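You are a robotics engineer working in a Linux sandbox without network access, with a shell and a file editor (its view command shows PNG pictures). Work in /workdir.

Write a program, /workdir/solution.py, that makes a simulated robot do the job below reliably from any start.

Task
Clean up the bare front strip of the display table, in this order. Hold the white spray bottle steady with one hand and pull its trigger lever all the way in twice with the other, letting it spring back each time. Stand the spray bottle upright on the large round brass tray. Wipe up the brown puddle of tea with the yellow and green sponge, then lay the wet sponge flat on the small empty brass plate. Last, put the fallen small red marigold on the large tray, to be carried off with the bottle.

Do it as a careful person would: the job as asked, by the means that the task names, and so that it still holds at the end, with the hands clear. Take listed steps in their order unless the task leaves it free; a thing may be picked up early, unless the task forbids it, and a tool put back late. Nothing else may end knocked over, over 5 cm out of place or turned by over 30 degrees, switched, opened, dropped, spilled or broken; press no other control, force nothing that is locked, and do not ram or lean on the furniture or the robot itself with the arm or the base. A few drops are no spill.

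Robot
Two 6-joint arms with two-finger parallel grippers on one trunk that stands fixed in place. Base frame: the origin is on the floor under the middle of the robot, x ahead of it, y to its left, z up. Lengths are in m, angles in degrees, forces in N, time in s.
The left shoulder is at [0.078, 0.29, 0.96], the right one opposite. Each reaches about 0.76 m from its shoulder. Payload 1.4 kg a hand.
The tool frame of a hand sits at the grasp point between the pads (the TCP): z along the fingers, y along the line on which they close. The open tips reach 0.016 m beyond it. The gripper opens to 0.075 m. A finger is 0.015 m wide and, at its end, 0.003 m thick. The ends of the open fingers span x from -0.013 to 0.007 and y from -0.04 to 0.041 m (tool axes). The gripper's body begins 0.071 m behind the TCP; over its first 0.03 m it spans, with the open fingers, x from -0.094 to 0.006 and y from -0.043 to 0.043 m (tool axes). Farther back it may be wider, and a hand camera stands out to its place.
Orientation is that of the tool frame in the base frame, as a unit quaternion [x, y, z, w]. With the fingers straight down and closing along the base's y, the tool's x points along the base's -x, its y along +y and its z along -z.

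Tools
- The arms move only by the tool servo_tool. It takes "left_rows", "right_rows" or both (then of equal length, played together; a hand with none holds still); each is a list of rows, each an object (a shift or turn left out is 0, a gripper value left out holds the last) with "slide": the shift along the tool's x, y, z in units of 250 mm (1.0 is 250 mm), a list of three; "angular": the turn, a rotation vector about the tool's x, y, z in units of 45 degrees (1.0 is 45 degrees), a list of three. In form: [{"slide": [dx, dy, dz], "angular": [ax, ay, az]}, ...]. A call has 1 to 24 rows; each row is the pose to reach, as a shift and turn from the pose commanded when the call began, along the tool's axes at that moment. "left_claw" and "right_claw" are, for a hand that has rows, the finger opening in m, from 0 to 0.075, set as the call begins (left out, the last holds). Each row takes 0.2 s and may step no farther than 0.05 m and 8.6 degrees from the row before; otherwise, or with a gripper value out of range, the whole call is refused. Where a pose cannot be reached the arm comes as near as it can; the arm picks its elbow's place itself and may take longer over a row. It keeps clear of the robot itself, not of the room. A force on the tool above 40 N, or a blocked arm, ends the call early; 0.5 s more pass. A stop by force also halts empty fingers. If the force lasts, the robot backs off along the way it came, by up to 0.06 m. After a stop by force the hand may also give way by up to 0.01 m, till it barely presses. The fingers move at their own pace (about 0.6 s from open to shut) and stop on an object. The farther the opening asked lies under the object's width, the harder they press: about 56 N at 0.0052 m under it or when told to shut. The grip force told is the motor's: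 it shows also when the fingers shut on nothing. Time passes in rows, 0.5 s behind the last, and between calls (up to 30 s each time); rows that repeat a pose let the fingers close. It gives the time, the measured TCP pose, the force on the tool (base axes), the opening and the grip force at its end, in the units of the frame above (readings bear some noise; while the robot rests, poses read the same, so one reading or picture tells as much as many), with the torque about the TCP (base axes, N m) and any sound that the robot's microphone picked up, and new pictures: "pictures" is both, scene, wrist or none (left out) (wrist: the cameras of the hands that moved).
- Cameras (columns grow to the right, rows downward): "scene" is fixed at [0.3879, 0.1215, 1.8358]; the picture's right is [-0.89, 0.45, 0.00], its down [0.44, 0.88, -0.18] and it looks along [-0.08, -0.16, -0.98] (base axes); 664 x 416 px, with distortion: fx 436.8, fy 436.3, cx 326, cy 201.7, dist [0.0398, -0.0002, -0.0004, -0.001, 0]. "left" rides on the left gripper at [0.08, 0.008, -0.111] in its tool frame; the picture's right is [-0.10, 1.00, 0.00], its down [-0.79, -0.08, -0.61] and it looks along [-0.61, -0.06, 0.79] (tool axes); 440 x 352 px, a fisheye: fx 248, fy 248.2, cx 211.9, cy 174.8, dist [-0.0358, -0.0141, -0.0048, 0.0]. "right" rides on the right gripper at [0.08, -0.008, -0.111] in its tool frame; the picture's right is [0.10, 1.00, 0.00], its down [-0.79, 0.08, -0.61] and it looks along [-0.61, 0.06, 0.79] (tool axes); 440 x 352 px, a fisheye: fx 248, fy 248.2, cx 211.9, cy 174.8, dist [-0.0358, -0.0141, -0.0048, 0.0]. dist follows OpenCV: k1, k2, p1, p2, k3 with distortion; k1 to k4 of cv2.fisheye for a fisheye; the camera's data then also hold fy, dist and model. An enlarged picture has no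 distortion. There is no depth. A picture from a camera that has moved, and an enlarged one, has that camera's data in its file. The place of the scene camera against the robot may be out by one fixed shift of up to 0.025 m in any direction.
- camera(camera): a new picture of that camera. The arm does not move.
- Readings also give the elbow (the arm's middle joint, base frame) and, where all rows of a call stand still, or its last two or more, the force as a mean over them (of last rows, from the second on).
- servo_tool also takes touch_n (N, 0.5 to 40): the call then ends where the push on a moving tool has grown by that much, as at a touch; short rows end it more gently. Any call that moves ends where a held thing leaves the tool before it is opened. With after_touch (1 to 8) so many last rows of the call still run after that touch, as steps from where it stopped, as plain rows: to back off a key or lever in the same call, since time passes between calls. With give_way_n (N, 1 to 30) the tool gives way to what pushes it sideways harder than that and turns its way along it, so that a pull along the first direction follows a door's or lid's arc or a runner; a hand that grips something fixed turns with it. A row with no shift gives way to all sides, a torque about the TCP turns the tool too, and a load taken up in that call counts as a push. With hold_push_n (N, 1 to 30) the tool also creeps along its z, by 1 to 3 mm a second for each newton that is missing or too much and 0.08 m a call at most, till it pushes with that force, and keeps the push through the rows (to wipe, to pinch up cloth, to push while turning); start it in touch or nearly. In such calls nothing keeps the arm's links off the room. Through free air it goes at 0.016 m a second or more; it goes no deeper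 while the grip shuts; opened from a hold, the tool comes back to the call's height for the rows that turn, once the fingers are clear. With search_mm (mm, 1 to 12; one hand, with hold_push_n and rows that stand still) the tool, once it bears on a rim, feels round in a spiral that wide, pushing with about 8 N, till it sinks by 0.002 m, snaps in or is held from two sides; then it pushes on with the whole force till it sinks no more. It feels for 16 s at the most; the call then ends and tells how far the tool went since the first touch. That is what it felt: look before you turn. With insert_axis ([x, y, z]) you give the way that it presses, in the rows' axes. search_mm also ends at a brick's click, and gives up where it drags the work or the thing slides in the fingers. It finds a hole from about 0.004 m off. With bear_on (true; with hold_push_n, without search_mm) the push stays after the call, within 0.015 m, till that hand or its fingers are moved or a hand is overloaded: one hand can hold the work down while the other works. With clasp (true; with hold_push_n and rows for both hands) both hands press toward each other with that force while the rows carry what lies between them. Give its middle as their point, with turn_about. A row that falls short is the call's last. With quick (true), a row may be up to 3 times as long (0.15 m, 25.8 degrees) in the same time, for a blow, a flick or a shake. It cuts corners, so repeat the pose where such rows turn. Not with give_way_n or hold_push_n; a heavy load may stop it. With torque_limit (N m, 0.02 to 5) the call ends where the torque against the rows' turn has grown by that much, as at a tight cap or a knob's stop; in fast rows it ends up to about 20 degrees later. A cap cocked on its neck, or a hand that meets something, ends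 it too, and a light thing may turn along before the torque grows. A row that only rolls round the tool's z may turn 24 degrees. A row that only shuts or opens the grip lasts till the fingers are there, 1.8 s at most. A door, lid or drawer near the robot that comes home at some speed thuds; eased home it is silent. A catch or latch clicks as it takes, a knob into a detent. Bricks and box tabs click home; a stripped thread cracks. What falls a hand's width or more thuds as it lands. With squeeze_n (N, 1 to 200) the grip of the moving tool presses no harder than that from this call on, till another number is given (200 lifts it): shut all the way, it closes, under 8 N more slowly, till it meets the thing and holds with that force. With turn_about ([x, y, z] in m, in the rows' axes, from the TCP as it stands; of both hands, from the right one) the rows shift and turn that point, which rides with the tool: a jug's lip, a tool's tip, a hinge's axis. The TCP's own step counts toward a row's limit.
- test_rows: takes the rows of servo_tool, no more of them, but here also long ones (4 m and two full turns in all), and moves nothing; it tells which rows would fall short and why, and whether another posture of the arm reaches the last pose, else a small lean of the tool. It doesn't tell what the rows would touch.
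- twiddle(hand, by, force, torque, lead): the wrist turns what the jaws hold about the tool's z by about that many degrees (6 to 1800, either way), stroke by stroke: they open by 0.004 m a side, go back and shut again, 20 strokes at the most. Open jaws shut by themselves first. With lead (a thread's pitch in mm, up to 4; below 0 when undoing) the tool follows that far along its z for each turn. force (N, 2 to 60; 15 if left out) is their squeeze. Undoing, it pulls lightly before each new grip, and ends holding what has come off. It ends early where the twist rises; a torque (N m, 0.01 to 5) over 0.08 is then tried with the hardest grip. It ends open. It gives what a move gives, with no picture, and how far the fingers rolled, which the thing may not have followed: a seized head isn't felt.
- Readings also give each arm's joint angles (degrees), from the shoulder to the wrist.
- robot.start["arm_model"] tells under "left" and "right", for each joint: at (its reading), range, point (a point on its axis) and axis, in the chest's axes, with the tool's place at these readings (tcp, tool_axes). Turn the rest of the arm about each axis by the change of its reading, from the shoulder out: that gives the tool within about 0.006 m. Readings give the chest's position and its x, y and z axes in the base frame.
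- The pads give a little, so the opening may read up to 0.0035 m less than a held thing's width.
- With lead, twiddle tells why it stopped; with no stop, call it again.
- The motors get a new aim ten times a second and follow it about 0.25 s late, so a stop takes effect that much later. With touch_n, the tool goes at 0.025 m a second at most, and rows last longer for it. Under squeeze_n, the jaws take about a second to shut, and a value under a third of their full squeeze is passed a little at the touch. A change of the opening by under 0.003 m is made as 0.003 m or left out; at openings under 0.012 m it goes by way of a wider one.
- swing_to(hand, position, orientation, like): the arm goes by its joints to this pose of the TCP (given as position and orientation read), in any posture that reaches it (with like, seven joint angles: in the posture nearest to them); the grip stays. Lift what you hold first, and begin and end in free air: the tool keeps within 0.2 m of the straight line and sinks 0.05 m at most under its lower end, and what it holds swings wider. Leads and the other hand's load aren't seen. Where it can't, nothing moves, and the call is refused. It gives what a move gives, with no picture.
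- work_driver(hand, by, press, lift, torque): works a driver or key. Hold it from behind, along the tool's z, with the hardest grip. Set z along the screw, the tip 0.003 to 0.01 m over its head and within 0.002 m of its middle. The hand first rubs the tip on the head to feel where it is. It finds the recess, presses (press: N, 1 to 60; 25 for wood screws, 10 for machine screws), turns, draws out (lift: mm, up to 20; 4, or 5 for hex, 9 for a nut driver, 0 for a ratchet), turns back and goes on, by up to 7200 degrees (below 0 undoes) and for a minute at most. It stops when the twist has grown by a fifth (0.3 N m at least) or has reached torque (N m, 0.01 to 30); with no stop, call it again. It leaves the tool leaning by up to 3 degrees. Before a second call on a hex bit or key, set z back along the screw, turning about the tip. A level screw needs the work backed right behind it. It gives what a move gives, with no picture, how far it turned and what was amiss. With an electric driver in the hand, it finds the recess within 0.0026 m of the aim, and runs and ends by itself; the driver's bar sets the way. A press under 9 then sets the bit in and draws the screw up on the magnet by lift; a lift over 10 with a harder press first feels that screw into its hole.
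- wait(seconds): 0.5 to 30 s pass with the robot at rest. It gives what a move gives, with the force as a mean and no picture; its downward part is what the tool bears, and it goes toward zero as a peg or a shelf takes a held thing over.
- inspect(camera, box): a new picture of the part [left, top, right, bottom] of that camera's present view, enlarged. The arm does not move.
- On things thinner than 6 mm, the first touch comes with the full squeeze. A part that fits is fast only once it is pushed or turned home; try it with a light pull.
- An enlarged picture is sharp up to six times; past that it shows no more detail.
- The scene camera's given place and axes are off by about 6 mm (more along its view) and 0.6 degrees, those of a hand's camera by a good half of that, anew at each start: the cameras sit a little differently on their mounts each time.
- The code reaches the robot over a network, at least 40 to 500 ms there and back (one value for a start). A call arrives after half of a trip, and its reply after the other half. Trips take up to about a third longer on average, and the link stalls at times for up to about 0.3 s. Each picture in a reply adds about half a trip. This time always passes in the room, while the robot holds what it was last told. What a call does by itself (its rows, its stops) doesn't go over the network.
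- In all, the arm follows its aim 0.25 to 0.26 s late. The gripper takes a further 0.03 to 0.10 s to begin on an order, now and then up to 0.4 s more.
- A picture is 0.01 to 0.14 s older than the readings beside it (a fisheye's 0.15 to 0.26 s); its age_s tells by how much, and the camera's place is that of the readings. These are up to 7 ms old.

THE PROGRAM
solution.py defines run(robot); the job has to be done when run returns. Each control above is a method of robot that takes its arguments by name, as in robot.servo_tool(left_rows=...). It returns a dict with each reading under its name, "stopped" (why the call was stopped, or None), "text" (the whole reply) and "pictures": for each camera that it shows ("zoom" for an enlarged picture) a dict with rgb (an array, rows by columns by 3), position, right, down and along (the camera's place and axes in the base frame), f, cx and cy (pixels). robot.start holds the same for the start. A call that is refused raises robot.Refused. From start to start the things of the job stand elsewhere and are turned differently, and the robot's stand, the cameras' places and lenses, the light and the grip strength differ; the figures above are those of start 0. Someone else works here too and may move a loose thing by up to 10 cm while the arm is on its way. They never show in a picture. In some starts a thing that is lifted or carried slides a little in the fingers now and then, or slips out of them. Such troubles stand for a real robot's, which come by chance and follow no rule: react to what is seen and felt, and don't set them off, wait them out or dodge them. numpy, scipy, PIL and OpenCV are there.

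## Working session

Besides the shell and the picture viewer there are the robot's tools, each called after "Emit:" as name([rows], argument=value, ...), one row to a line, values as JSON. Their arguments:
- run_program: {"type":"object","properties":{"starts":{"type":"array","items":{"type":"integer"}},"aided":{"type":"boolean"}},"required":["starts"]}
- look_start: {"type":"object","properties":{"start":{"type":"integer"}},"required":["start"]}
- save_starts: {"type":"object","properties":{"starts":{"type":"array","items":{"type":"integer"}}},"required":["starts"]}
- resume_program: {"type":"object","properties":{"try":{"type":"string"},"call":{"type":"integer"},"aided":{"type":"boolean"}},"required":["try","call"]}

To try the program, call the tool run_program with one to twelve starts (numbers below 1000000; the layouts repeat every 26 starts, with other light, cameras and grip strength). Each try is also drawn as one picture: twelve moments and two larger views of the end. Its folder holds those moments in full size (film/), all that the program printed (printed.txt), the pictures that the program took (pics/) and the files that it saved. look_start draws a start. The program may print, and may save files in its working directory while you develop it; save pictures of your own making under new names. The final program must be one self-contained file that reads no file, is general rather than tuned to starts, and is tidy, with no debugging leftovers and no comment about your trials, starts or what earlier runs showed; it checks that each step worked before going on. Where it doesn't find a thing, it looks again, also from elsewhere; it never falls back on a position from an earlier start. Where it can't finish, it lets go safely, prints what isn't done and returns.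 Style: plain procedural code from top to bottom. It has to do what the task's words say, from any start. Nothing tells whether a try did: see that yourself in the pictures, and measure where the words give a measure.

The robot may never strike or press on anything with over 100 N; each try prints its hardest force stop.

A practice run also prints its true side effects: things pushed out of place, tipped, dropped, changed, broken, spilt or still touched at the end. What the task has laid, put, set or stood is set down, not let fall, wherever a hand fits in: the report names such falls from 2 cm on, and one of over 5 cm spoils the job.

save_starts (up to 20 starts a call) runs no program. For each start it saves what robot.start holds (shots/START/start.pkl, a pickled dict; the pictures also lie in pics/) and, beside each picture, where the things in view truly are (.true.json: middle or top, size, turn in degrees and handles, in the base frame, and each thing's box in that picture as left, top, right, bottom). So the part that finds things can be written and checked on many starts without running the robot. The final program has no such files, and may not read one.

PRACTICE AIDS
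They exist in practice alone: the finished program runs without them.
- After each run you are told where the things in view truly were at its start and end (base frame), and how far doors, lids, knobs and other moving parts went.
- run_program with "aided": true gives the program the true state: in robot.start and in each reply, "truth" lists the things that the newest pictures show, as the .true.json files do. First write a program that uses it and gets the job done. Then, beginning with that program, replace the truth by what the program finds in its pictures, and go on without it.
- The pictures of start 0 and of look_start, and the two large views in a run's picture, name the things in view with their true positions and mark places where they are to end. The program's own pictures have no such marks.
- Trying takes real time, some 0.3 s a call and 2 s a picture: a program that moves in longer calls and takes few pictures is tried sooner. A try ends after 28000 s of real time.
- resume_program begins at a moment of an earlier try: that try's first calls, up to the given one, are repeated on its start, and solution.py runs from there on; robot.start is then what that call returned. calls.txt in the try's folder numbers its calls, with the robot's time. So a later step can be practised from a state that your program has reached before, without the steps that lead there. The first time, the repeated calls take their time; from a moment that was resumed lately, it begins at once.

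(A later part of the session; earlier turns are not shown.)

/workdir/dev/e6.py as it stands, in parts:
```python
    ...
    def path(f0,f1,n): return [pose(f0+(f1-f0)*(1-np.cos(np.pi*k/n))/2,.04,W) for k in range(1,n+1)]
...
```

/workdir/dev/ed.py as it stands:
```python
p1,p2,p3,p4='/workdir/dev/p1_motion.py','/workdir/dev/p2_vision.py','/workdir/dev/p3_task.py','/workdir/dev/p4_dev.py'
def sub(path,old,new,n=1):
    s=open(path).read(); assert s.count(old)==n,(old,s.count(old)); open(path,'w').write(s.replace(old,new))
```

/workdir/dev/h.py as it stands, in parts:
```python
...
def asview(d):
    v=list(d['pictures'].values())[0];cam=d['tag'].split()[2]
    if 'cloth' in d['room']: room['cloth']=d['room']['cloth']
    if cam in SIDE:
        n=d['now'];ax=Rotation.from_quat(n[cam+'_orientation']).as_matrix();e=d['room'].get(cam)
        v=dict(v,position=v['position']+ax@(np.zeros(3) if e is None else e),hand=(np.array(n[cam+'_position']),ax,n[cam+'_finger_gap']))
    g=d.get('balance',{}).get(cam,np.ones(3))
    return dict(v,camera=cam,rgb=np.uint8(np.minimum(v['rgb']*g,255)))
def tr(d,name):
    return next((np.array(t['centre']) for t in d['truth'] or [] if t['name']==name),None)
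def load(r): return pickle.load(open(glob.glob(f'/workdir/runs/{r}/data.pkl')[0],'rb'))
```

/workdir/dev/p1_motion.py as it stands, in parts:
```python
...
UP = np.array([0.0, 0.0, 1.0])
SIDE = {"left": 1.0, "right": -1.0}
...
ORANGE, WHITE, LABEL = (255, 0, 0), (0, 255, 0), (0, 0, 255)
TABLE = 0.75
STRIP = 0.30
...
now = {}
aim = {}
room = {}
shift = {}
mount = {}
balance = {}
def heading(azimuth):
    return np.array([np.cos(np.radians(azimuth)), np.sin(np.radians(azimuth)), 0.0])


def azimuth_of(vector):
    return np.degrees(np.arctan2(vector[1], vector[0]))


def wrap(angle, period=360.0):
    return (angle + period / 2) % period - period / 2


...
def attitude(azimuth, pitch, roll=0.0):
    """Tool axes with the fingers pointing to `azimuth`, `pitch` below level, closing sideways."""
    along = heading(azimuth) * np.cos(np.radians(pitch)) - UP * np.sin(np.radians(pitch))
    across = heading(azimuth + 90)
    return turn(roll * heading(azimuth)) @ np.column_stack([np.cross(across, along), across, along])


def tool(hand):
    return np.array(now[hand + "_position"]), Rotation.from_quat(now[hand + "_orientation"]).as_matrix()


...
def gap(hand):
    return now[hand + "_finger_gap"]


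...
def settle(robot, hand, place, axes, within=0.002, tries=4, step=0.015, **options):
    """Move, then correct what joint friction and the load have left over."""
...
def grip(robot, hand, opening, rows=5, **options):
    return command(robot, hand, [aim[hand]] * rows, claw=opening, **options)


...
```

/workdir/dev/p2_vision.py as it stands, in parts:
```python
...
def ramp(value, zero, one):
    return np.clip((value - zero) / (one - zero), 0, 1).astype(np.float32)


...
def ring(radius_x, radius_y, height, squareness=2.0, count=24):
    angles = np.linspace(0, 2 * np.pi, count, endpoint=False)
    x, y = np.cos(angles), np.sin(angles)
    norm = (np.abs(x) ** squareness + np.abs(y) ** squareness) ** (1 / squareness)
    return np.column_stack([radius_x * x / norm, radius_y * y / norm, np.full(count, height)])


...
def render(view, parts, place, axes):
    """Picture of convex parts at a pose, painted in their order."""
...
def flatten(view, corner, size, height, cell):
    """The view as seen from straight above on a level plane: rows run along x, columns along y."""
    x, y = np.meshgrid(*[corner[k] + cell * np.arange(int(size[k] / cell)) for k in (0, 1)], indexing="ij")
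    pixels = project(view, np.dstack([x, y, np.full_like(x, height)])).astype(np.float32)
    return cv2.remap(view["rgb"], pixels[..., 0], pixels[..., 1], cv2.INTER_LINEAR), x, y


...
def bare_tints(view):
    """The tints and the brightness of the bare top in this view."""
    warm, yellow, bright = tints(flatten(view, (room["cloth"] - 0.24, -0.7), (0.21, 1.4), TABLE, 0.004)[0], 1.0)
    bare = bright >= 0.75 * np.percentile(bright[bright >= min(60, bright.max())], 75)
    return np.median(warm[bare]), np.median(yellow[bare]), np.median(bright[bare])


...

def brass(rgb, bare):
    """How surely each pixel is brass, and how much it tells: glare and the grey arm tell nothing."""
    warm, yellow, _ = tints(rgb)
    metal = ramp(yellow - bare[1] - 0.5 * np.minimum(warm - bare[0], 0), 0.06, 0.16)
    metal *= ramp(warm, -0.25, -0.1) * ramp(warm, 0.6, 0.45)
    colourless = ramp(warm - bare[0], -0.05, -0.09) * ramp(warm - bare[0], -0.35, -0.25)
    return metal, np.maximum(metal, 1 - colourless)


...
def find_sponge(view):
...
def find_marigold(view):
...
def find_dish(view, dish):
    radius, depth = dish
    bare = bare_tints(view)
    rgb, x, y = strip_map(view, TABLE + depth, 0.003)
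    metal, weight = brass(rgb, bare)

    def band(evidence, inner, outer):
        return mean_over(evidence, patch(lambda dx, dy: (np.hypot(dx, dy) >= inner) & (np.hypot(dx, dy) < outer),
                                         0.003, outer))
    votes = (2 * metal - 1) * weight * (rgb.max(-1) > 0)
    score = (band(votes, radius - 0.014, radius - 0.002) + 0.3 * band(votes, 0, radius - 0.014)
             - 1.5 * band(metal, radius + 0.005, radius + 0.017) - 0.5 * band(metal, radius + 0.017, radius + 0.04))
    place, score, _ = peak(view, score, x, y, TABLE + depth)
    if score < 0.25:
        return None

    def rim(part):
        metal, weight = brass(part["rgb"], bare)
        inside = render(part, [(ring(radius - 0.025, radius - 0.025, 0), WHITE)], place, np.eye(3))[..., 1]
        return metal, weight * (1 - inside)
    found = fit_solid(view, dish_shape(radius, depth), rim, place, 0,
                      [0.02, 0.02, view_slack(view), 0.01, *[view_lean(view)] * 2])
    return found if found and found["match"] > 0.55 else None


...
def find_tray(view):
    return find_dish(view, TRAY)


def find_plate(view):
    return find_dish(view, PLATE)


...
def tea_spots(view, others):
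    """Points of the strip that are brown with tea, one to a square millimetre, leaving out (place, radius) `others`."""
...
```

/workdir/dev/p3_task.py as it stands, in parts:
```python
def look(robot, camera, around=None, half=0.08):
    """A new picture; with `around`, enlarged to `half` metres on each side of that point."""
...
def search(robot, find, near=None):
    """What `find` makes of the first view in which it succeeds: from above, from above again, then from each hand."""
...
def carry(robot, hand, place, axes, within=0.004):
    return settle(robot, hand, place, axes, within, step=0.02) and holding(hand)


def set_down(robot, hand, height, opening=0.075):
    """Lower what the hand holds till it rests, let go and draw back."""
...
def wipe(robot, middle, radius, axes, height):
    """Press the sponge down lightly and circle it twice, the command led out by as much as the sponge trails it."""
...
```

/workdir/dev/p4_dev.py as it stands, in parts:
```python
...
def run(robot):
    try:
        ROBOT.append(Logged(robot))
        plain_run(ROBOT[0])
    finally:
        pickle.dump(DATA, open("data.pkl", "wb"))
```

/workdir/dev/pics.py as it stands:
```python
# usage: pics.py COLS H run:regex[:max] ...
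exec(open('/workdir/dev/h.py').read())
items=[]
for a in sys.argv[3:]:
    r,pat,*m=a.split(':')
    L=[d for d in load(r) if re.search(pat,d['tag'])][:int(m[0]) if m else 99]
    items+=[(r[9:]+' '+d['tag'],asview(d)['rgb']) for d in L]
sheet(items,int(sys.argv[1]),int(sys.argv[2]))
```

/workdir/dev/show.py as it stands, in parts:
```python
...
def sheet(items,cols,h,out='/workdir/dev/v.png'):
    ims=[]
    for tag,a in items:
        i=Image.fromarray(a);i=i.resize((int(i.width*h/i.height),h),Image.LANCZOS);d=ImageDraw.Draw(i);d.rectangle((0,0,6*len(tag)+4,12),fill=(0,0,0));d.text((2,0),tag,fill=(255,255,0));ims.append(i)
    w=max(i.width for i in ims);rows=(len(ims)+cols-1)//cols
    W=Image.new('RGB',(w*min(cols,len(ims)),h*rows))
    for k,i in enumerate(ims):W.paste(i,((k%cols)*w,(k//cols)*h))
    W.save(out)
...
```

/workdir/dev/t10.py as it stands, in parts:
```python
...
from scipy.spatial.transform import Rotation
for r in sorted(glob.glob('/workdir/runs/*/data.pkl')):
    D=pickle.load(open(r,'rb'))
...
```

View /workdir/dev/v.png

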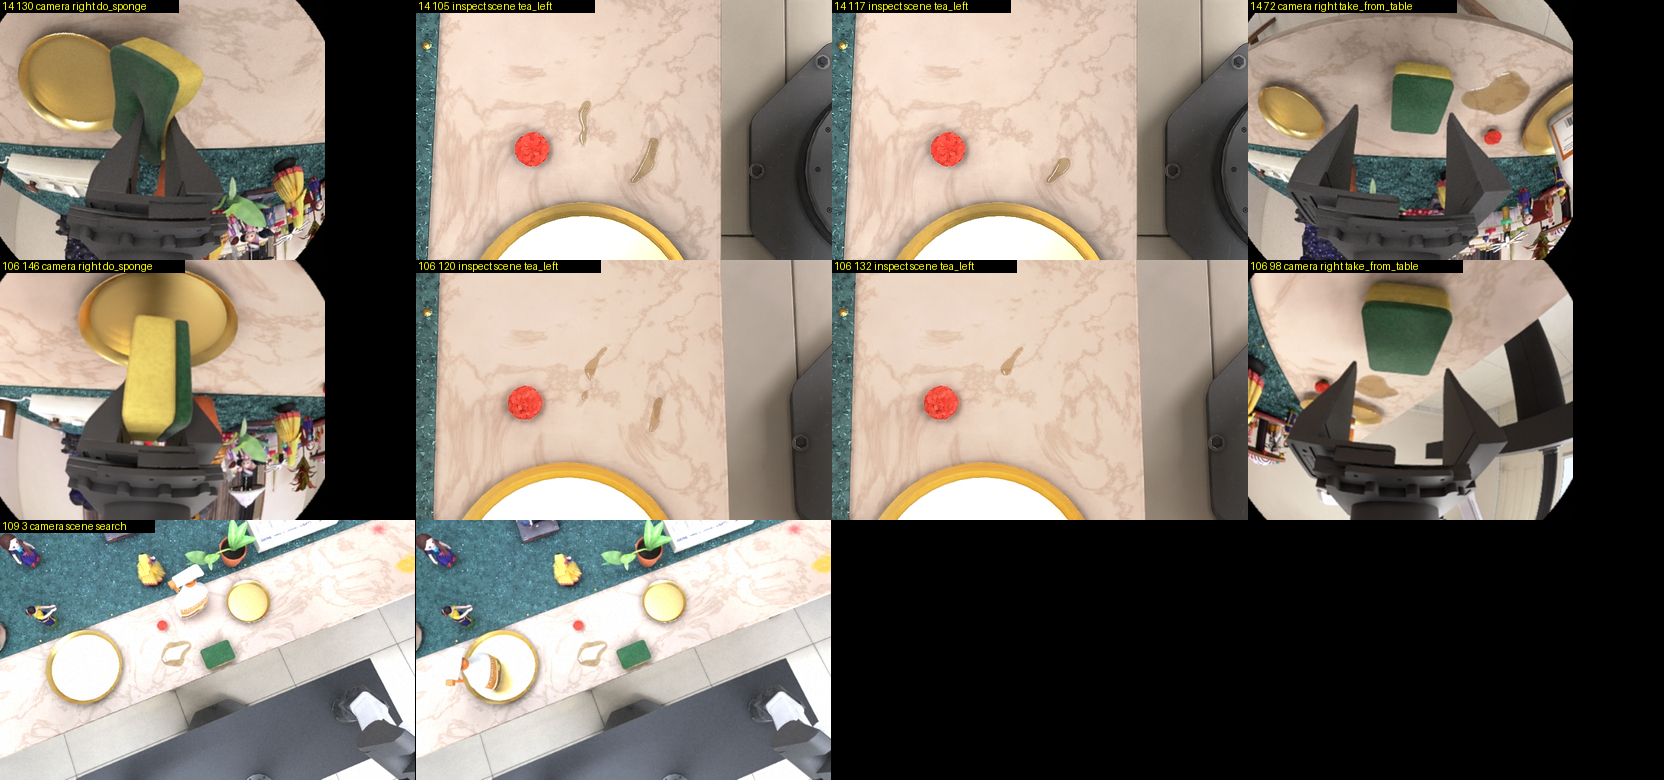

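```bash
cd /workdir && grep -n "^9[3-8] " runs/018_start106/log.txt | cut -c1-120; sed -n 90,96p runs/018_start106/calls.txt | cut -c1-100
cat > dev/mk.sh <<'E'
#!/bin/bash
# usage: dev/mk.sh RUN script  -> experiment solution.py for resume; script defines trial(robot)
cd /workdir; python3 - "$1" "$2" <<'PY'
import pickle,sys,numpy as np
d=pickle.load(open(f'runs/{sys.argv[1]}/data.pkl','rb'))[-1]
import re
s=int(re.search(r'start(\d+)',sys.argv[1])[1])
S=pickle.load(open(f'runs/{sys.argv[1]}/arm.pkl','rb')) if __import__('os').path.exists(f'runs/{sys.argv[1]}/arm.pkl') else pickle.load(open(f'shots/{s%26}/start.pkl','rb'))['arm_model']
L=lambda v: None if v is None else [float(x) for x in v]
head=f'''
def run(robot):
    now.update(arm_model={S!r}); now.update(robot.start)
    room.update(cloth={float(d['room']['cloth'])}, pulls=2, puddle=None, dry=False, laid=0)
    balance.update({{k: np.array(v) for k, v in { {k:L(v) for k,v in d['balance'].items()}!r}.items()}})
    mount.update({{k: None if v is None else np.array(v) for k, v in { {k:L(d['room'][k]) for k in ('left','right')}!r}.items()}})
    for hand in SIDE:
        aim[hand], shift[hand] = tool(hand), np.zeros(3)
    trial(robot)
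'''
src=''.join(open(f'dev/{p}').read() for p in ('p1_motion.py','p2_vision.py','p3_task.py'))
open('solution.py','w').write(src+head+open(sys.argv[2]).read()+open('dev/p4_dev.py').read())
PY
python3 -m py_compile solution.py
E
cat > dev/e7.py <<'E'

def truth_of(robot, name):
    return next((t["centre"] for t in robot.camera(camera="scene")["truth"] if t["name"] == name), None)


def trial(robot):
    home = None
    for above, squeeze, claw in ((-0.004, 6, 0.0), (-0.009, 6, 0.0), (-0.004, 200, 0.049), (-0.009, 200, 0.049), (-0.009, 200, 0.044), (-0.009, 12, 0.0)):
        for off, roll in ((0.004, 5), (-0.004, 5)):
            thing = find_sponge(look(robot, "right"))
            if thing is None:
                print("lost"); return
            az = azimuth_of(tool("right")[1][:, 1]) - 90
            az = az + wrap(thing["yaw"] - az, 180)
            home = thing["place"] if home is None else home
            axes = attitude(az, 70, roll)
            place = thing["place"] + above * UP + off * heading(az + 90)
            settle(robot, "right", place + 0.03 * UP, axes)
            settle(robot, "right", place, axes, step=0.01)
            grip(robot, "right", claw, 10, squeeze_n=squeeze)
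            g0, f0, h = gap("right"), now["right_grip_force"], tool("right")[0][2]
            settle(robot, "right", np.r_[place[:2], h + 0.03], axes, 0.006)
            z1, lift = truth_of(robot, "sponge")[2], tool("right")[0][2] - h
            ok = wipe(robot, home, 0.025, axes, h)
            z2, lift2 = truth_of(robot, "sponge")[2], tool("right")[0][2] - h
            print(above, squeeze, claw, off, "| gap", g0, f0, "dz", round(z1 - .766 - lift, 4), "| wiped", ok, gap("right"), now["right_grip_force"], "dz", round(z2 - .766 - lift2, 4))
            look(robot, "right")
            carry(robot, "right", np.r_[home[:2], h + 0.02], attitude(az, 70))
            set_down(robot, "right", h)
            settle(robot, "right", np.r_[home[:2], h + 0.06] - 0.02 * heading(az), attitude(az, 70))
E
sed -i 's/^        pickle.dump(DATA, open("data.pkl", "wb"))/        pickle.dump(DATA, open("data.pkl", "wb"))\n        pickle.dump(now["arm_model"], open("arm.pkl", "wb"))/' dev/p4_dev.py
dev/mk.sh 018_start106 dev/e7.py
```

```text
116:93 fold_to<reach r n3 at [ 0.4898 -0.128   0.8491] err [4.4 2.5 1.6] sag [ 4 -1  6] az -254.6 p 60.6 r -0.6 F [2.2, 
117:94 look<take_from_table camera right T:spong [0.462, -0.109, 0.766] yNone tNone z0
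119:95 settle<take_from_table r n5 at [ 0.4612 -0.1152  0.8042] err [-2.3 -2.8 -6.8] sag [ 2 -4 -1] az -252.3 p 59.9 r 0
120:96 settle<take_from_table r n1 at [ 0.4591 -0.1123  0.8048] err [-3.9 -0.1 -6.6] sag [-2 -4 -8] az -252.2 p 59.9 r 0
121:97 settle<take_from_table r n1 at [ 0.4633 -0.1116  0.8117] err [0.3 0.5 0.3] sag [-2 -4 -8] az -252.6 p 59.9 r 0.1 
122:98 look<take_from_table camera right T:spong [0.462, -0.109, 0.766] yNone tNone z0
90 125.9 s camera
91 126.2 s camera
92 132.1 s servo_tool
93 133.3 s servo_tool
94 133.7 s camera
95 135.7 s servo_tool
96 136.6 s servo_tool
```

Emit:
resume_program(try="018_start106", call=94, aided=true)

```text
start 106: the program ran to its end; ended at 180 s after 33 calls; force stops 0; side effects: none; picture: runs/019_start106/film.png
truly, at the start (base frame, m): spray bottle middle [0.563, -0.089, 0.885], turned -89.0 degrees; spray bottle trigger middle [0.563, -0.053, 0.975], turned to -0.0 degrees (shut 0.0, open 20.0); large brass tray middle [0.508, 0.255, 0.76], turned -93.0 degrees; sponge middle [0.462, -0.109, 0.766]; empty brass plate middle [0.453, -0.306, 0.758], turned -73.0 degrees; red marigold middle [0.546, 0.08, 0.762], turned -132.0 degrees; yellow sari doll middle [0.695, 0.051, 0.841], turned 90.0 degrees
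truly, at the end (base frame, m): spray bottle middle [0.51, 0.273, 0.889], turned -33.0 degrees; spray bottle trigger middle [0.48, 0.293, 0.979], turned to -0.0 degrees (shut 0.0, open 20.0); large brass tray middle [0.508, 0.255, 0.76], turned -93.0 degrees; sponge middle [0.462, -0.112, 0.783]; empty brass plate middle [0.453, -0.306, 0.758], turned -73.0 degrees; red marigold middle [0.546, 0.08, 0.762], turned -132.0 degrees; small potted plant middle [0.676, -0.163, 0.825], turned -90.0 degrees; yellow sari doll middle [0.695, 0.051, 0.841], turned 90.0 degrees; swing switch middle [0.724, -0.335, 0.802], turned to -0.0 degrees (shut 0.0, open 24.0); umbrella switch middle [0.724, -0.382, 0.802], turned to -0.0 degrees (shut 0.0, open 24.0); carousel switch middle [0.724, -0.429, 0.802], turned to -0.0 degrees (shut 0.0, open 24.0); lights switch middle [0.726, -0.476, 0.802], turned to 24.0 degrees (shut 0.0, open 24.0); blonde doll's left arm middle [0.88, -0.268, 0.841], turned to 6.0 degrees (shut 0.0, open 130.0); blonde doll's right arm middle [0.9, -0.216, 0.851], turned to 61.5 degrees (shut 0.0, open 130.0); blonde doll middle [0.895, -0.252, 0.842], turned -126.0 degrees
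truly, parts that move: spray bottle trigger turns from 0 (shut) to 20 (open) degrees: -0 at the start, -0 to 20 on the way, -0 at the end; rose-frocked doll rider turns from -70 (shut) to 70 (open) degrees: -0 at the start, -0 to -0 on the way, -0 at the end; blue-frocked doll rider turns from -70 (shut) to 70 (open) degrees: -0 at the start, -0 to -0 on the way, -0 at the end; umbrella ride canopy turns from 0 (shut) to 360 (open) degrees: -0 at the start, -0 to -0 on the way, -0 at the end; swing switch turns from 0 (shut) to 24 (open) degrees: -0 at the start, -0 to -0 on the way, -0 at the end; blonde doll's right arm turns from 0 (shut) to 130 (open) degrees: 61.5 at the start, 61.5 to 61.5 on the way, 61.5 at the end; blonde doll's left arm turns from 0 (shut) to 130 (open) degrees: 6 at the start, 6 to 6 on the way, 6 at the end; umbrella switch turns from 0 (shut) to 24 (open) degrees: -0 at the start, -0 to -0 on the way, -0 at the end
-0.004 6 0.0 0.004 | gap 0.0281 4.7 dz 0.0167 | wiped True 0.0278 5.7 dz 0.0177
lost
```

```bash
cd /workdir && cut -c1-200 runs/019_start106/log.txt | sed 's/ err \[[^]]*\]//; s/  */ /g' | head -14; python3 dev/pics.py 4 300 '019_start106:camera right' '017_start104:right do_sponge:1'
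```

```text
1 look<trial camera right T:spray [0.51, 0.273, 0.889] y-33.0 t0 z0.754 trig -0.0
2 settle<trial r n4 at [ 0.4592 -0.1123 0.8059] sag [0 1 0] az -252.1 p 68.1 r 5.0 F [2.7, -0.7, 2.1] gap 0.0751 0.0
3 settle<trial r n3 at [ 0.4679 -0.109 0.7816] sag [8 6 5] az -252.2 p 69.9 r 2.4 F [0.7, -1.1, 2.6] gap 0.0751 0.1
4 settle<trial r n2 at [ 0.451 -0.1173 0.7701] sag [ 0 2 -1] az -252.6 p 69.4 r 6.9 F [-3.1, -0.3, 0.4] gap 0.0751 0.0
5 settle<trial r n2 at [ 0.4531 -0.1154 0.7704] sag [-6 0 -7] az -252.6 p 69.4 r 6.6 F [-7.6, -4.0, 1.1] gap 0.0751 0.1
6 settle<trial r n1 at [ 0.4583 -0.1139 0.7711] sag [ -7 0 -12] az -252.8 p 69.3 r 5.3 F [4.4, 1.5, -0.8] gap 0.0751 0.0
7 grip<trial r n10 at [ 0.4589 -0.1139 0.7723] sag [ -6 0 -10] az -252.8 p 69.3 r 5.3 F [-0.8, -0.2, -0.3] gap 0.0281 4.7
8 settle<trial r n3 at [ 0.4575 -0.1149 0.7986] sag [ -8 -1 -14] az -252.5 p 69.3 r 5.6 F [-2.4, 0.1, -2.9] gap 0.0281 4.7
9 truth_of<trial camera scene T:spray [0.51, 0.273, 0.889] y-33.0 t0 z0.754 trig -0.0
10 settle<carry r n1 at [ 0.4652 -0.1117 0.8035] sag [-6 0 -8] az -252.5 p 69.4 r 4.3 F [-3.8, -0.3, -0.2] gap 0.0313 0.4
11 settle<carry r n1 at [ 0.4661 -0.1109 0.8032] sag [-3 1 -2] az -252.4 p 69.4 r 3.8 F [-4.9, -2.1, 1.2] gap 0.0281 4.3
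12 settle<carry r n1 at [ 0.4625 -0.1123 0.7985] sag [-4 1 -1] az -252.5 p 69.3 r 5.0 F [-9.2, -3.9, 0.4] gap 0.0281 4.8
13 wipe<trial r n5 at [ 0.4646 -0.1112 0.7694] sag [-2 2 8] az -252.4 p 69.4 r 4.9 F [-2.3, -0.4, 4.8] gap 0.0281 4.4
14 wipe<trial r n24 at [ 0.4698 -0.1094 0.7683] sag [ -2 -25 10] az -254.6 p 72.1 r 7.4 F [6.5, -3.3, 6.7] gap 0.0281 4.4
```

View /workdir/dev/v.png

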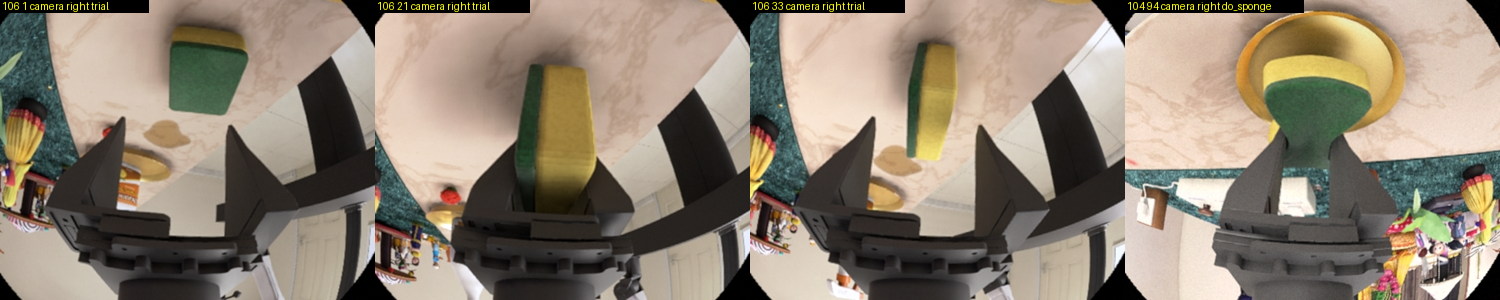

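```bash
cd /workdir && python3 - <<'E'
exec(open('/workdir/dev/ed.py').read())
sub('dev/e7.py',"((-0.004, 6, 0.0), (-0.009, 6, 0.0), (-0.004, 200, 0.049), (-0.009, 200, 0.049), (-0.009, 200, 0.044), (-0.009, 12, 0.0))","((-0.009, 200, 0.052), (-0.009, 200, 0.048), (-0.004, 200, 0.052), (-0.009, 200, 0.044), (-0.004, 200, 0.048), (-0.009, 12, 0.0))")
sub('dev/e7.py',"            settle(robot, \"right\", place, axes, step=0.01)\n","            settle(robot, \"right\", place, axes, step=0.01)\n            look(robot, 'right')\n")
E
dev/mk.sh 018_start106 dev/e7.py
```

```text
(no output)
```

Emit:
resume_program(try="018_start106", call=94, aided=true)

```text
start 106: the program ran to its end; ended at 340 s after 158 calls; force stops 0; side effects: none; picture: runs/020_start106/film.png
truly, at the start (base frame, m): spray bottle middle [0.563, -0.089, 0.885], turned -89.0 degrees; spray bottle trigger middle [0.563, -0.053, 0.975], turned to -0.0 degrees (shut 0.0, open 20.0); large brass tray middle [0.508, 0.255, 0.76], turned -93.0 degrees; sponge middle [0.462, -0.109, 0.766]; empty brass plate middle [0.453, -0.306, 0.758], turned -73.0 degrees; red marigold middle [0.546, 0.08, 0.762], turned -132.0 degrees; yellow sari doll middle [0.695, 0.051, 0.841], turned 90.0 degrees
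truly, at the end (base frame, m): spray bottle middle [0.51, 0.273, 0.889], turned -33.0 degrees; large brass tray middle [0.508, 0.255, 0.76], turned -93.0 degrees; sponge middle [0.473, -0.117, 0.797]; empty brass plate middle [0.453, -0.306, 0.758], turned -73.0 degrees; red marigold middle [0.546, 0.08, 0.762], turned -132.0 degrees; small potted plant middle [0.676, -0.163, 0.825], turned -90.0 degrees; yellow sari doll middle [0.695, 0.051, 0.841], turned 90.0 degrees; swing switch middle [0.724, -0.335, 0.802], turned to -0.0 degrees (shut 0.0, open 24.0); umbrella switch middle [0.724, -0.382, 0.802], turned to -0.0 degrees (shut 0.0, open 24.0); carousel switch middle [0.724, -0.429, 0.802], turned to -0.0 degrees (shut 0.0, open 24.0); lights switch middle [0.726, -0.476, 0.802], turned to 24.0 degrees (shut 0.0, open 24.0); blonde doll's left arm middle [0.88, -0.268, 0.841], turned to 6.0 degrees (shut 0.0, open 130.0); blonde doll's right arm middle [0.9, -0.216, 0.851], turned to 61.5 degrees (shut 0.0, open 130.0)
truly, parts that move: spray bottle trigger turns from 0 (shut) to 20 (open) degrees: -0 at the start, -0 to -0 on the way, -0 at the end; swing switch turns from 0 (shut) to 24 (open) degrees: -0 at the start, -0 to -0 on the way, -0 at the end; umbrella switch turns from 0 (shut) to 24 (open) degrees: -0 at the start, -0 to -0 on the way, -0 at the end; carousel switch turns from 0 (shut) to 24 (open) degrees: -0 at the start, -0 to -0 on the way, -0 at the end; blonde doll's left arm turns from 0 (shut) to 130 (open) degrees: 6 at the start, 6 to 6 on the way, 6 at the end; blonde doll's right arm turns from 0 (shut) to 130 (open) degrees: 61.5 at the start, 61.5 to 61.5 on the way, 61.5 at the end; lights switch turns from 0 (shut) to 24 (open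) degrees: 24 at the start, 24 to 24 on the way, 24 at the end; rose-frocked doll rider turns from -70 (shut) to 70 (open) degrees: -0 at the start, -0 to -0 on the way, -0 at the end
-0.009 200 0.052 0.004 | gap 0.0529 5.2 dz -0.0011 | wiped True 0.0529 5.5 dz -0.0001
-0.009 200 0.052 -0.004 | gap 0.0527 4.6 dz -0.0005 | wiped True 0.0527 4.7 dz -0.0003
-0.009 200 0.048 0.004 | gap 0.0478 0.1 dz -0.0333 | wiped True 0.0478 0.0 dz -0.0208
-0.009 200 0.048 -0.004 | gap 0.0486 6.0 dz -0.0025 | wiped True 0.0486 5.4 dz -0.0021
-0.004 200 0.052 0.004 | gap 0.0516 0.1 dz -0.0252 | wiped True 0.0516 0.0 dz 0.0203
lost
```

```bash
cd /workdir && grep -n "grip<trial\|STOP" runs/020_start106/log.txt | cut -c1-220 | sed 's/ err \[[^]]*\]//; s/  */ /g'; python3 dev/pics.py 6 220 '020_start106:camera right'
```

```text
5:5 grip<trial r n10 at [ 0.4594 -0.1121 0.771 ] sag [-1 2 -1] az -252.4 p 69.6 r 5.0 F [0.8, 0.8, 1.0] gap 0.0529 5.2
41:39 grip<trial r n10 at [ 0.4607 -0.1111 0.7698] sag [-3 1 -1] az -252.4 p 69.2 r 5.0 F [0.0, -0.7, 1.4] gap 0.0527 4.6
74:70 grip<trial r n10 at [ 0.4698 -0.1305 0.798 ] sag [-4 0 -3] az -251.4 p 69.3 r 5.5 F [-5.2, -0.3, 0.5] gap 0.0478 0.1
105:99 grip<trial r n10 at [ 0.4471 -0.1385 0.7728] sag [-3 0 1] az -265.0 p 69.3 r 5.4 F [-2.3, -0.2, 3.0] gap 0.0486 6.0
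141:133 grip<trial r n10 at [ 0.4652 -0.1327 0.803 ] sag [-4 0 -9] az -263.4 p 69.3 r 5.3 F [2.3, 1.6, -0.1] gap 0.0516 0.1
```

View /workdir/dev/v.png

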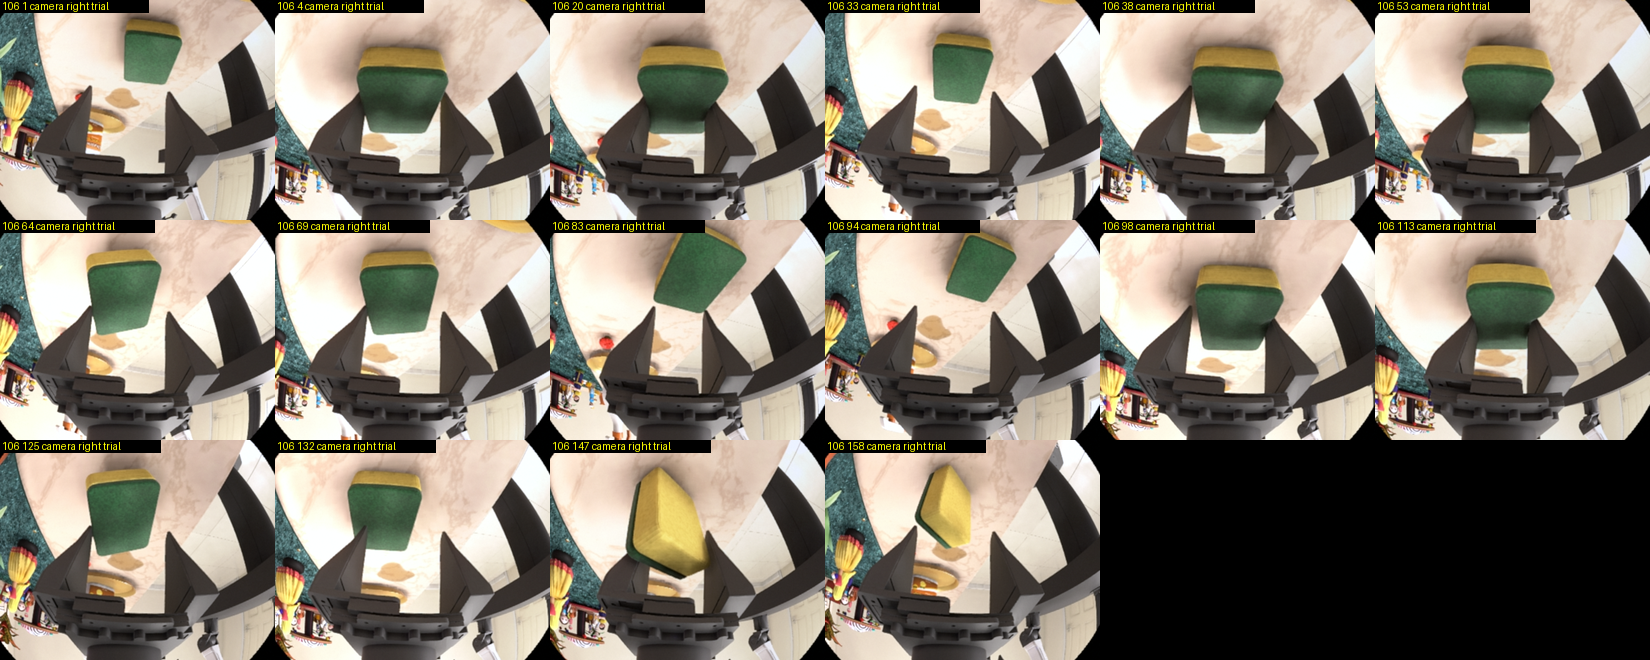

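```bash
cd /workdir && awk '$1>=57 && $1<=70' runs/020_start106/log.txt | cut -c1-260 | sed 's/ err \[[^]]*\]//; s/  */ /g; s/T:spray.*//'; python3 - <<'E'
exec(open('/workdir/dev/h.py').read())
for d in load('020_start106'):
    if 'camera right' in d['tag']:
        v=asview(d);f=find_sponge(v);print(d['tag'].split()[0],v['hand'][0]*1000,tr(d,'sponge')*1000,f and (f['place']*1000,round(f['yaw']),f['lean'][:2],round(float(f['match']),2)))
E
```

```text
57 settle<set_down r n2 at [ 0.4613 -0.1118 0.7724] sag [-3 1 -1] az -252.2 p 69.5 r 0.4 F [-6.7, -2.6, 1.7] gap 0.0527 4.7
58 set_down<trial r n2 at [ 0.462 -0.1122 0.7692] sag [-4 0 1] az -252.3 p 69.5 r 0.7 F [-0.6, 0.2, 0.6] gap 0.0527 5.4
59 note<set_down camera scene 
60 grip<let_go r n5 at [ 0.4638 -0.1106 0.7683] sag [-2 1 0] az -252.1 p 69.5 r 0.2 F [-0.4, -0.1, 2.0] gap 0.0748 0.2
61 let_go<set_down r n5 at [ 0.4633 -0.1225 0.8424] sag [ -6 -1 -14] az -252.3 p 69.7 r 2.0 F [0.1, 0.9, -2.8] gap 0.0748 0.1
62 settle<trial r n2 at [ 0.4708 -0.1297 0.8343] sag [-4 0 -9] az -252.1 p 69.7 r -0.5 F [5.8, 2.4, -0.6] gap 0.0748 0.1
63 settle<trial r n1 at [ 0.4694 -0.1313 0.8312] sag [-4 0 -8] az -252.0 p 70.1 r -0.2 F [4.6, 2.6, 0.0] gap 0.0748 0.1
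64 look<trial camera right 
65 settle<trial r n1 at [ 0.4716 -0.1298 0.8363] sag [-4 0 -2] az -251.8 p 69.8 r 4.0 F [-7.3, -3.1, -0.3] gap 0.0748 0.1
66 settle<trial r n1 at [ 0.4707 -0.1302 0.8286] sag [-4 -1 -4] az -251.5 p 69.5 r 5.2 F [-9.1, -2.7, -0.5] gap 0.0748 0.1
67 settle<trial r n3 at [ 0.473 -0.1276 0.8029] sag [-2 1 -1] az -251.3 p 69.5 r 4.6 F [0.3, 0.1, 1.4] gap 0.0748 0.1
68 settle<trial r n1 at [ 0.4712 -0.1294 0.7998] sag [-2 1 -1] az -251.5 p 69.4 r 5.0 F [-0.1, 0.9, 2.0] gap 0.0748 0.1
69 look<trial camera right 
70 grip<trial r n10 at [ 0.4698 -0.1305 0.798 ] sag [-4 0 -3] az -251.4 p 69.3 r 5.5 F [-5.2, -0.3, 0.5] gap 0.0478 0.1
1 [ 489.5 -127.8  848.9] [ 462. -109.  766.] (array([ 462.99, -111.78,  779.92]), 108, array([-2.8 ,  0.32]), 0.93)
4 [ 459.3 -112.   771.1] [ 462. -109.  766.] (array([ 462.82, -111.91,  772.66]), 109, array([-12.66,  -2.64]), 0.76)
20 [ 458.6 -116.7  784.1] [ 457. -114.  779.] (array([ 457.29, -120.06,  784.47]), 113, array([-16.25,   0.52]), 0.81)
33 [ 468.1 -131.1  829. ] [ 457. -111.  766.] (array([ 457.11, -113.42,  780.4 ]), 108, array([-2.6,  0.3]), 0.94)
38 [ 461.2 -111.6  770.1] [ 457. -111.  766.] (array([ 459.02, -114.9 ,  772.01]), 108, array([-13.54,  -2.75]), 0.77)
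53 [ 459.4 -118.   788.1] [ 458. -116.  784.] (array([ 457.61, -122.45,  788.45]), 114, array([-16.44,  -0.35]), 0.82)
64 [ 469.4 -131.3  831.2] [ 477. -123.  797.] (array([ 474.97, -128.24,  809.2 ]), 108, array([  5.09, -16.28]), 0.91)
69 [ 471.2 -129.4  799.8] [ 475. -125.  768.] (array([ 475.72, -128.79,  781.62]), 112, array([-2.33, -3.55]), 0.89)
83 [ 460.2 -110.9  818.8] [ 449. -132.  766.] (array([ 451.29, -136.64,  782.21]), 90, array([-1.49,  1.27]), 0.97)
94 [ 469.3 -130.9  859.4] [ 443. -134.  766.] (array([ 444.6 , -138.94,  781.36]), 95, array([-1.71,  0.85]), 0.98)
98 [ 449. -138.  774.] [ 443. -134.  766.] (array([ 444.32, -139.59,  773.93]), 95, array([-11.66,   0.23]), 0.79)
113 [ 458.2 -112.2  787.9] [ 455. -109.  779.] (array([ 458.95, -115.13,  784.5 ]), 91, array([-16.54,  -1.62]), 0.83)
125 [ 463.9 -131.9  832.5] [ 474. -126.  798.] (array([ 470.65, -131.74,  811.29]), 97, array([  4.62, -16.56]), 0.95)
132 [ 465.8 -132.3  803.7] [ 486. -123.  766.] (array([ 487.13, -126.51,  779.69]), 92, array([-3.47,  0.31]), 0.91)
147 [ 458.3 -111.4  814.7] [ 468. -121.  798.] None
158 [ 464.7 -132.8  861.8] [ 473. -117.  797.] None
```

```bash
cd /workdir && for r in 017_start104 017_start105 018_start14 018_start106 018_start107 018_start108 018_start110; do echo $r; grep "settle<take_from_table\|grip<take_from\|look<take_from" runs/$r/log.txt | python3 -c "
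import sys,re,numpy as np
out=[]
for l in sys.stdin:
    if 'look<' in l: out.append('|');continue
    m=re.search(r' ([lr]) n(\d+) at .*?err \[(.*?)\].*az (\S+)',l);e=np.array(m[3].split(),float);a=np.radians(float(m[4]))
    out.append(('G' if 'grip<' in l else '')+f'{-e[0]*np.sin(a)+e[1]*np.cos(a):.0f}/{e[2]:.0f}')
print(' '.join(out))"; done
```

```text
017_start104
| 1/1 | -1/0 G1/0 -7/-10 1/-1 | 0/-1 | 1/1 G-1/-1 1/-12 0/1
017_start105
| -2/-1 | -1/1 G-1/-2 -6/-12 -0/1 | -3/1 0/-2 1/-3 1/-2 | 0/5 0/-0 G-1/0 1/-12 -1/0
018_start14
| | | -1/-3 1/-0 | 2/6 -1/1 -2/-0 -2/-1 G-2/-0 -3/-13 1/-2 | |
018_start106
| 3/-7 4/-7 -0/0 | -5/16 3/-4 -1/-4 1/-4 G0/1 2/-7 -0/1 | | | | | | |
018_start107
| -1/1 | 1/0 G-1/-1 6/-6 0/-2 | -0/-4 0/-0 | 0/1 G0/0 -0/-10 1/-2
018_start108
| | | -1/-5 -0/1 0/1 -0/-1 | -2/4 -0/0 G0/-1 -1/-10 -1/1 | -1/-2 -1/0 | 0/4 1/-0 G0/-0 1/-18 1/-2
018_start110
| 3/-0 0/-1 | -2/2 0/-1 G-0/0 6/-10 -0/-0 | 1/-7 -1/2 -1/2 -0/-1 | 0/3 0/0 G-0/-1 1/-11 0/-1
```

```bash
cd /workdir && grep "find_tray\|tray again\|find_cloth" runs/018_start109/log.txt | cut -c1-140; cat > dev/t14.py <<'E'
exec(open('/workdir/dev/h.py').read())
d=[d for d in load('018_start109') if 'scene search' in d['tag']][-1]
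v=asview(d);print(bare_tints(v),d['balance'])
t=find_tray(v);p=find_plate(v);print(t,p)
others=[(t['place'],.126),(p['place'],.083),(find_marigold(v)['place'],.027),(find_sponge(v)['place'],.06)]
pts,lab=tea_spots(v,others)
rgb,x,y=flatten(v,(room['cloth']-STRIP,-.7),(STRIP-.006,1.4),TABLE,.001)
o=rgb.copy();o[np.int32(np.round((pts[:,0]-x[0,0])*1000)),np.int32(np.round((pts[:,1]+.7)*1000))]=(0,0,255)
print(np.bincount(lab))
sheet([('a',rgb[:,400:1250]),('b',o[:,400:1250])],1,400)
E
python3 dev/t14.py
```

```text
   # search find_cloth scene {place=[0.606 0.    0.75 ]}
   # search find_tray scene None
   # search find_tray scene None
   # search find_tray left {place=[0.4572 0.3621 0.7559] yaw=3.409e-06 lean=[1.5 0.3] match=0.9377}
   # tray again None
   # search find_tray scene None
   # search find_tray scene None
   # search find_tray left {place=[0.4543 0.3623 0.7567] yaw=1.104e-05 lean=[-0.2  1.3] match=0.8958}
(np.float32(0.016449928), np.float32(0.027088165), np.float32(253.67534)) {'scene': array([1., 1., 1.]), 'right': array([1.15, 1.07, 1.  ]), 'left': array([1.09, 1.05, 1.  ])}
None {'place': array([ 0.48, -0.2 ,  0.77]), 'yaw': np.float64(2.7227421256219378e-06), 'lean': array([-0., -0.,  0.]), 'match': np.float32(0.814095)}Traceback (most recent call last):
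  File "/workdir/dev/t14.py", line 5, in <module>
    others=[(t['place'],.126),(p['place'],.083),(find_marigold(v)['place'],.027),(find_sponge(v)['place'],.06)]
             ~^^^^^^^^^
TypeError: 'NoneType' object is not subscriptable
```

View /workdir/dev/v.png

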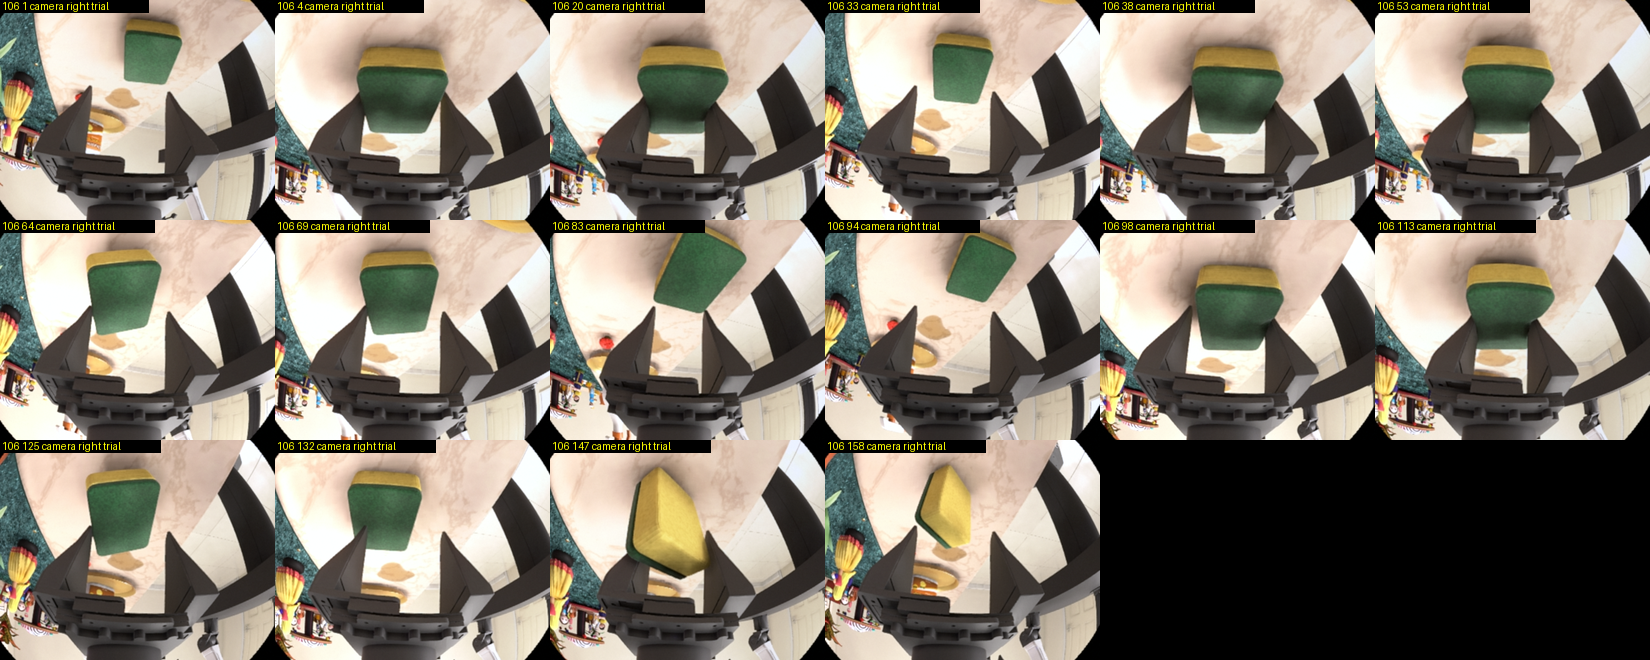

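```bash
cd /workdir && python3 - <<'E'
exec(open('/workdir/dev/ed.py').read())
sub(p2,'''    votes = (2 * metal - 1) * weight * (rgb.max(-1) > 0)''','''    votes = (2 * metal - 1) * weight * (rgb.max(-1) > 0) * (1 - glare(rgb))''')
sub(p2,'''        inside = render(part, [(ring(radius - 0.025, radius - 0.025, 0), WHITE)], place, np.eye(3))[..., 1]
        return metal, weight * (1 - inside)''','''        floor, within = (render(part, [(ring(size, size, 0), WHITE)], place, np.eye(3))[..., 1]
                         for size in (radius - 0.025, radius - 0.005))
        return metal, weight * (1 - floor) * (1 - within * glare(part["rgb"]))''')
sub(p2,'''def brass(rgb, bare):
    """How surely each pixel is brass, and how much it tells: glare and the grey arm tell nothing."""''','''def glare(rgb):
    return ramp(rgb.min(-1).astype(float), 230, 245)


def brass(rgb, bare):
    """How surely each pixel is brass, and how much it tells: the grey arm and white things tell nothing."""''')
E
python3 dev/t14.py
cat > dev/t15.py <<'E'
# scene detectors on all parked-arm search pictures of recent runs
exec(open('/workdir/dev/h.py').read())
import os
for r in sorted(glob.glob('/workdir/runs/*/data.pkl')):
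    r=r.split('/')[-2]
    if int(r[:3])<int(sys.argv[1]): continue
    L=[d for d in load(r) if 'camera scene search' in d['tag'] and 'cloth' in d['room']]
    if not L: continue
    out=[]
    for d in (L[1],L[-1]):
        v=asview(d);o=''
        for name,find in (('large brass tray',find_tray),('empty brass plate',find_plate),('sponge',find_sponge),('red marigold',find_marigold)):
            f=find(v);t=tr(d,name)
            o+=' None' if f is None else f" {np.round((f['place']-t)[:2]*1000).astype(int) if t is not None else '?'}{f['match']:.2f}".replace('[ ','[').replace('  ',' ')
        out.append(o)
    print(r[4:],round(float(bare_tints(v)[2])),*out,sep=' |')
E
python3 dev/t15.py 17
```

```text
(np.float32(0.016449928), np.float32(0.027088165), np.float32(253.67534)) {'scene': array([1., 1., 1.]), 'right': array([1.15, 1.07, 1.  ]), 'left': array([1.09, 1.05, 1.  ])}
{'place': array([0.47, 0.37, 0.77]), 'yaw': np.float64(1.7579267357440255e-06), 'lean': array([ 0., -0.,  0.]), 'match': np.float32(0.67381614)} {'place': array([ 0.48, -0.2 ,  0.77]), 'yaw': np.float64(-9.009274610343282e-06), 'lean': array([-0., -0.,  0.]), 'match': np.float32(0.84410644)}
[  0 705 496 314 434  32]
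start104 |243 | [ 0 -17]0.87 [-8 -26]0.92 [-5 -23]0.92 [-2 -20]0.80 | [-1 -17]0.84 [-8 -27]0.88 [-6 -29]0.90 [ 0 -16]0.62
start105 |246 | [-12 -3]0.86 [-10 -8]0.94 [-11 -7]0.90 [-10 -6]0.79 | [-13 -3]0.82 [-11 -8]0.92 [-9 -10]0.86 None
start106 |231 | [9 4]0.81 [12 -3]0.93 [11 -2]0.91 [12 1]0.81 | [9 4]0.81 [11 -3]0.93 [15 -3]0.92 [12 1]0.82
start14 |240 | [ 6 -18]0.92 [ 9 -21]0.94 [ 9 -20]0.94 [ 9 -19]0.84 | [ 7 -17]0.90 [ 9 -22]0.90 [10 -25]0.92 [ 5 -19]0.80
start106 |232 | [9 4]0.81 [11 -3]0.93 [11 -2]0.91 [12 1]0.81 | [9 4]0.81 [11 -5]0.94 None [12 1]0.82
start107 |205 | [10 -5]0.78 [ 8 -17]0.92 [ 9 -14]0.92 [16 -12]0.81 | [10 -5]0.70 [ 9 -17]0.87 [11 -19]0.90 None
start108 |246 | [-11 15]0.88 [-5 8]0.95 [-7 8]0.96 [-5 13]0.90 | [-10 16]0.79 [-5 7]0.91 [-5 5]0.95 [-10 14]0.82
start109 |254 | [5 20]0.71 [8 7]0.85 [6 11]0.96 [12 14]0.75 | [8 21]0.67 [8 7]0.84 [6 11]0.96 [12 14]0.76
start110 |210 | [-13  3]0.92 [-12 -2]0.94 [-13 -1]0.94 [-12  1]0.87 | [-13  3]0.85 [-12 -3]0.91 [-12 -5]0.92 [-15  2]0.73
start14 |237 | [ 6 -18]0.92 [ 9 -21]0.94 [ 9 -20]0.94 [ 9 -19]0.84 | [ 7 -18]0.93 [10 -18]0.86 None [ 9 -19]0.85
```

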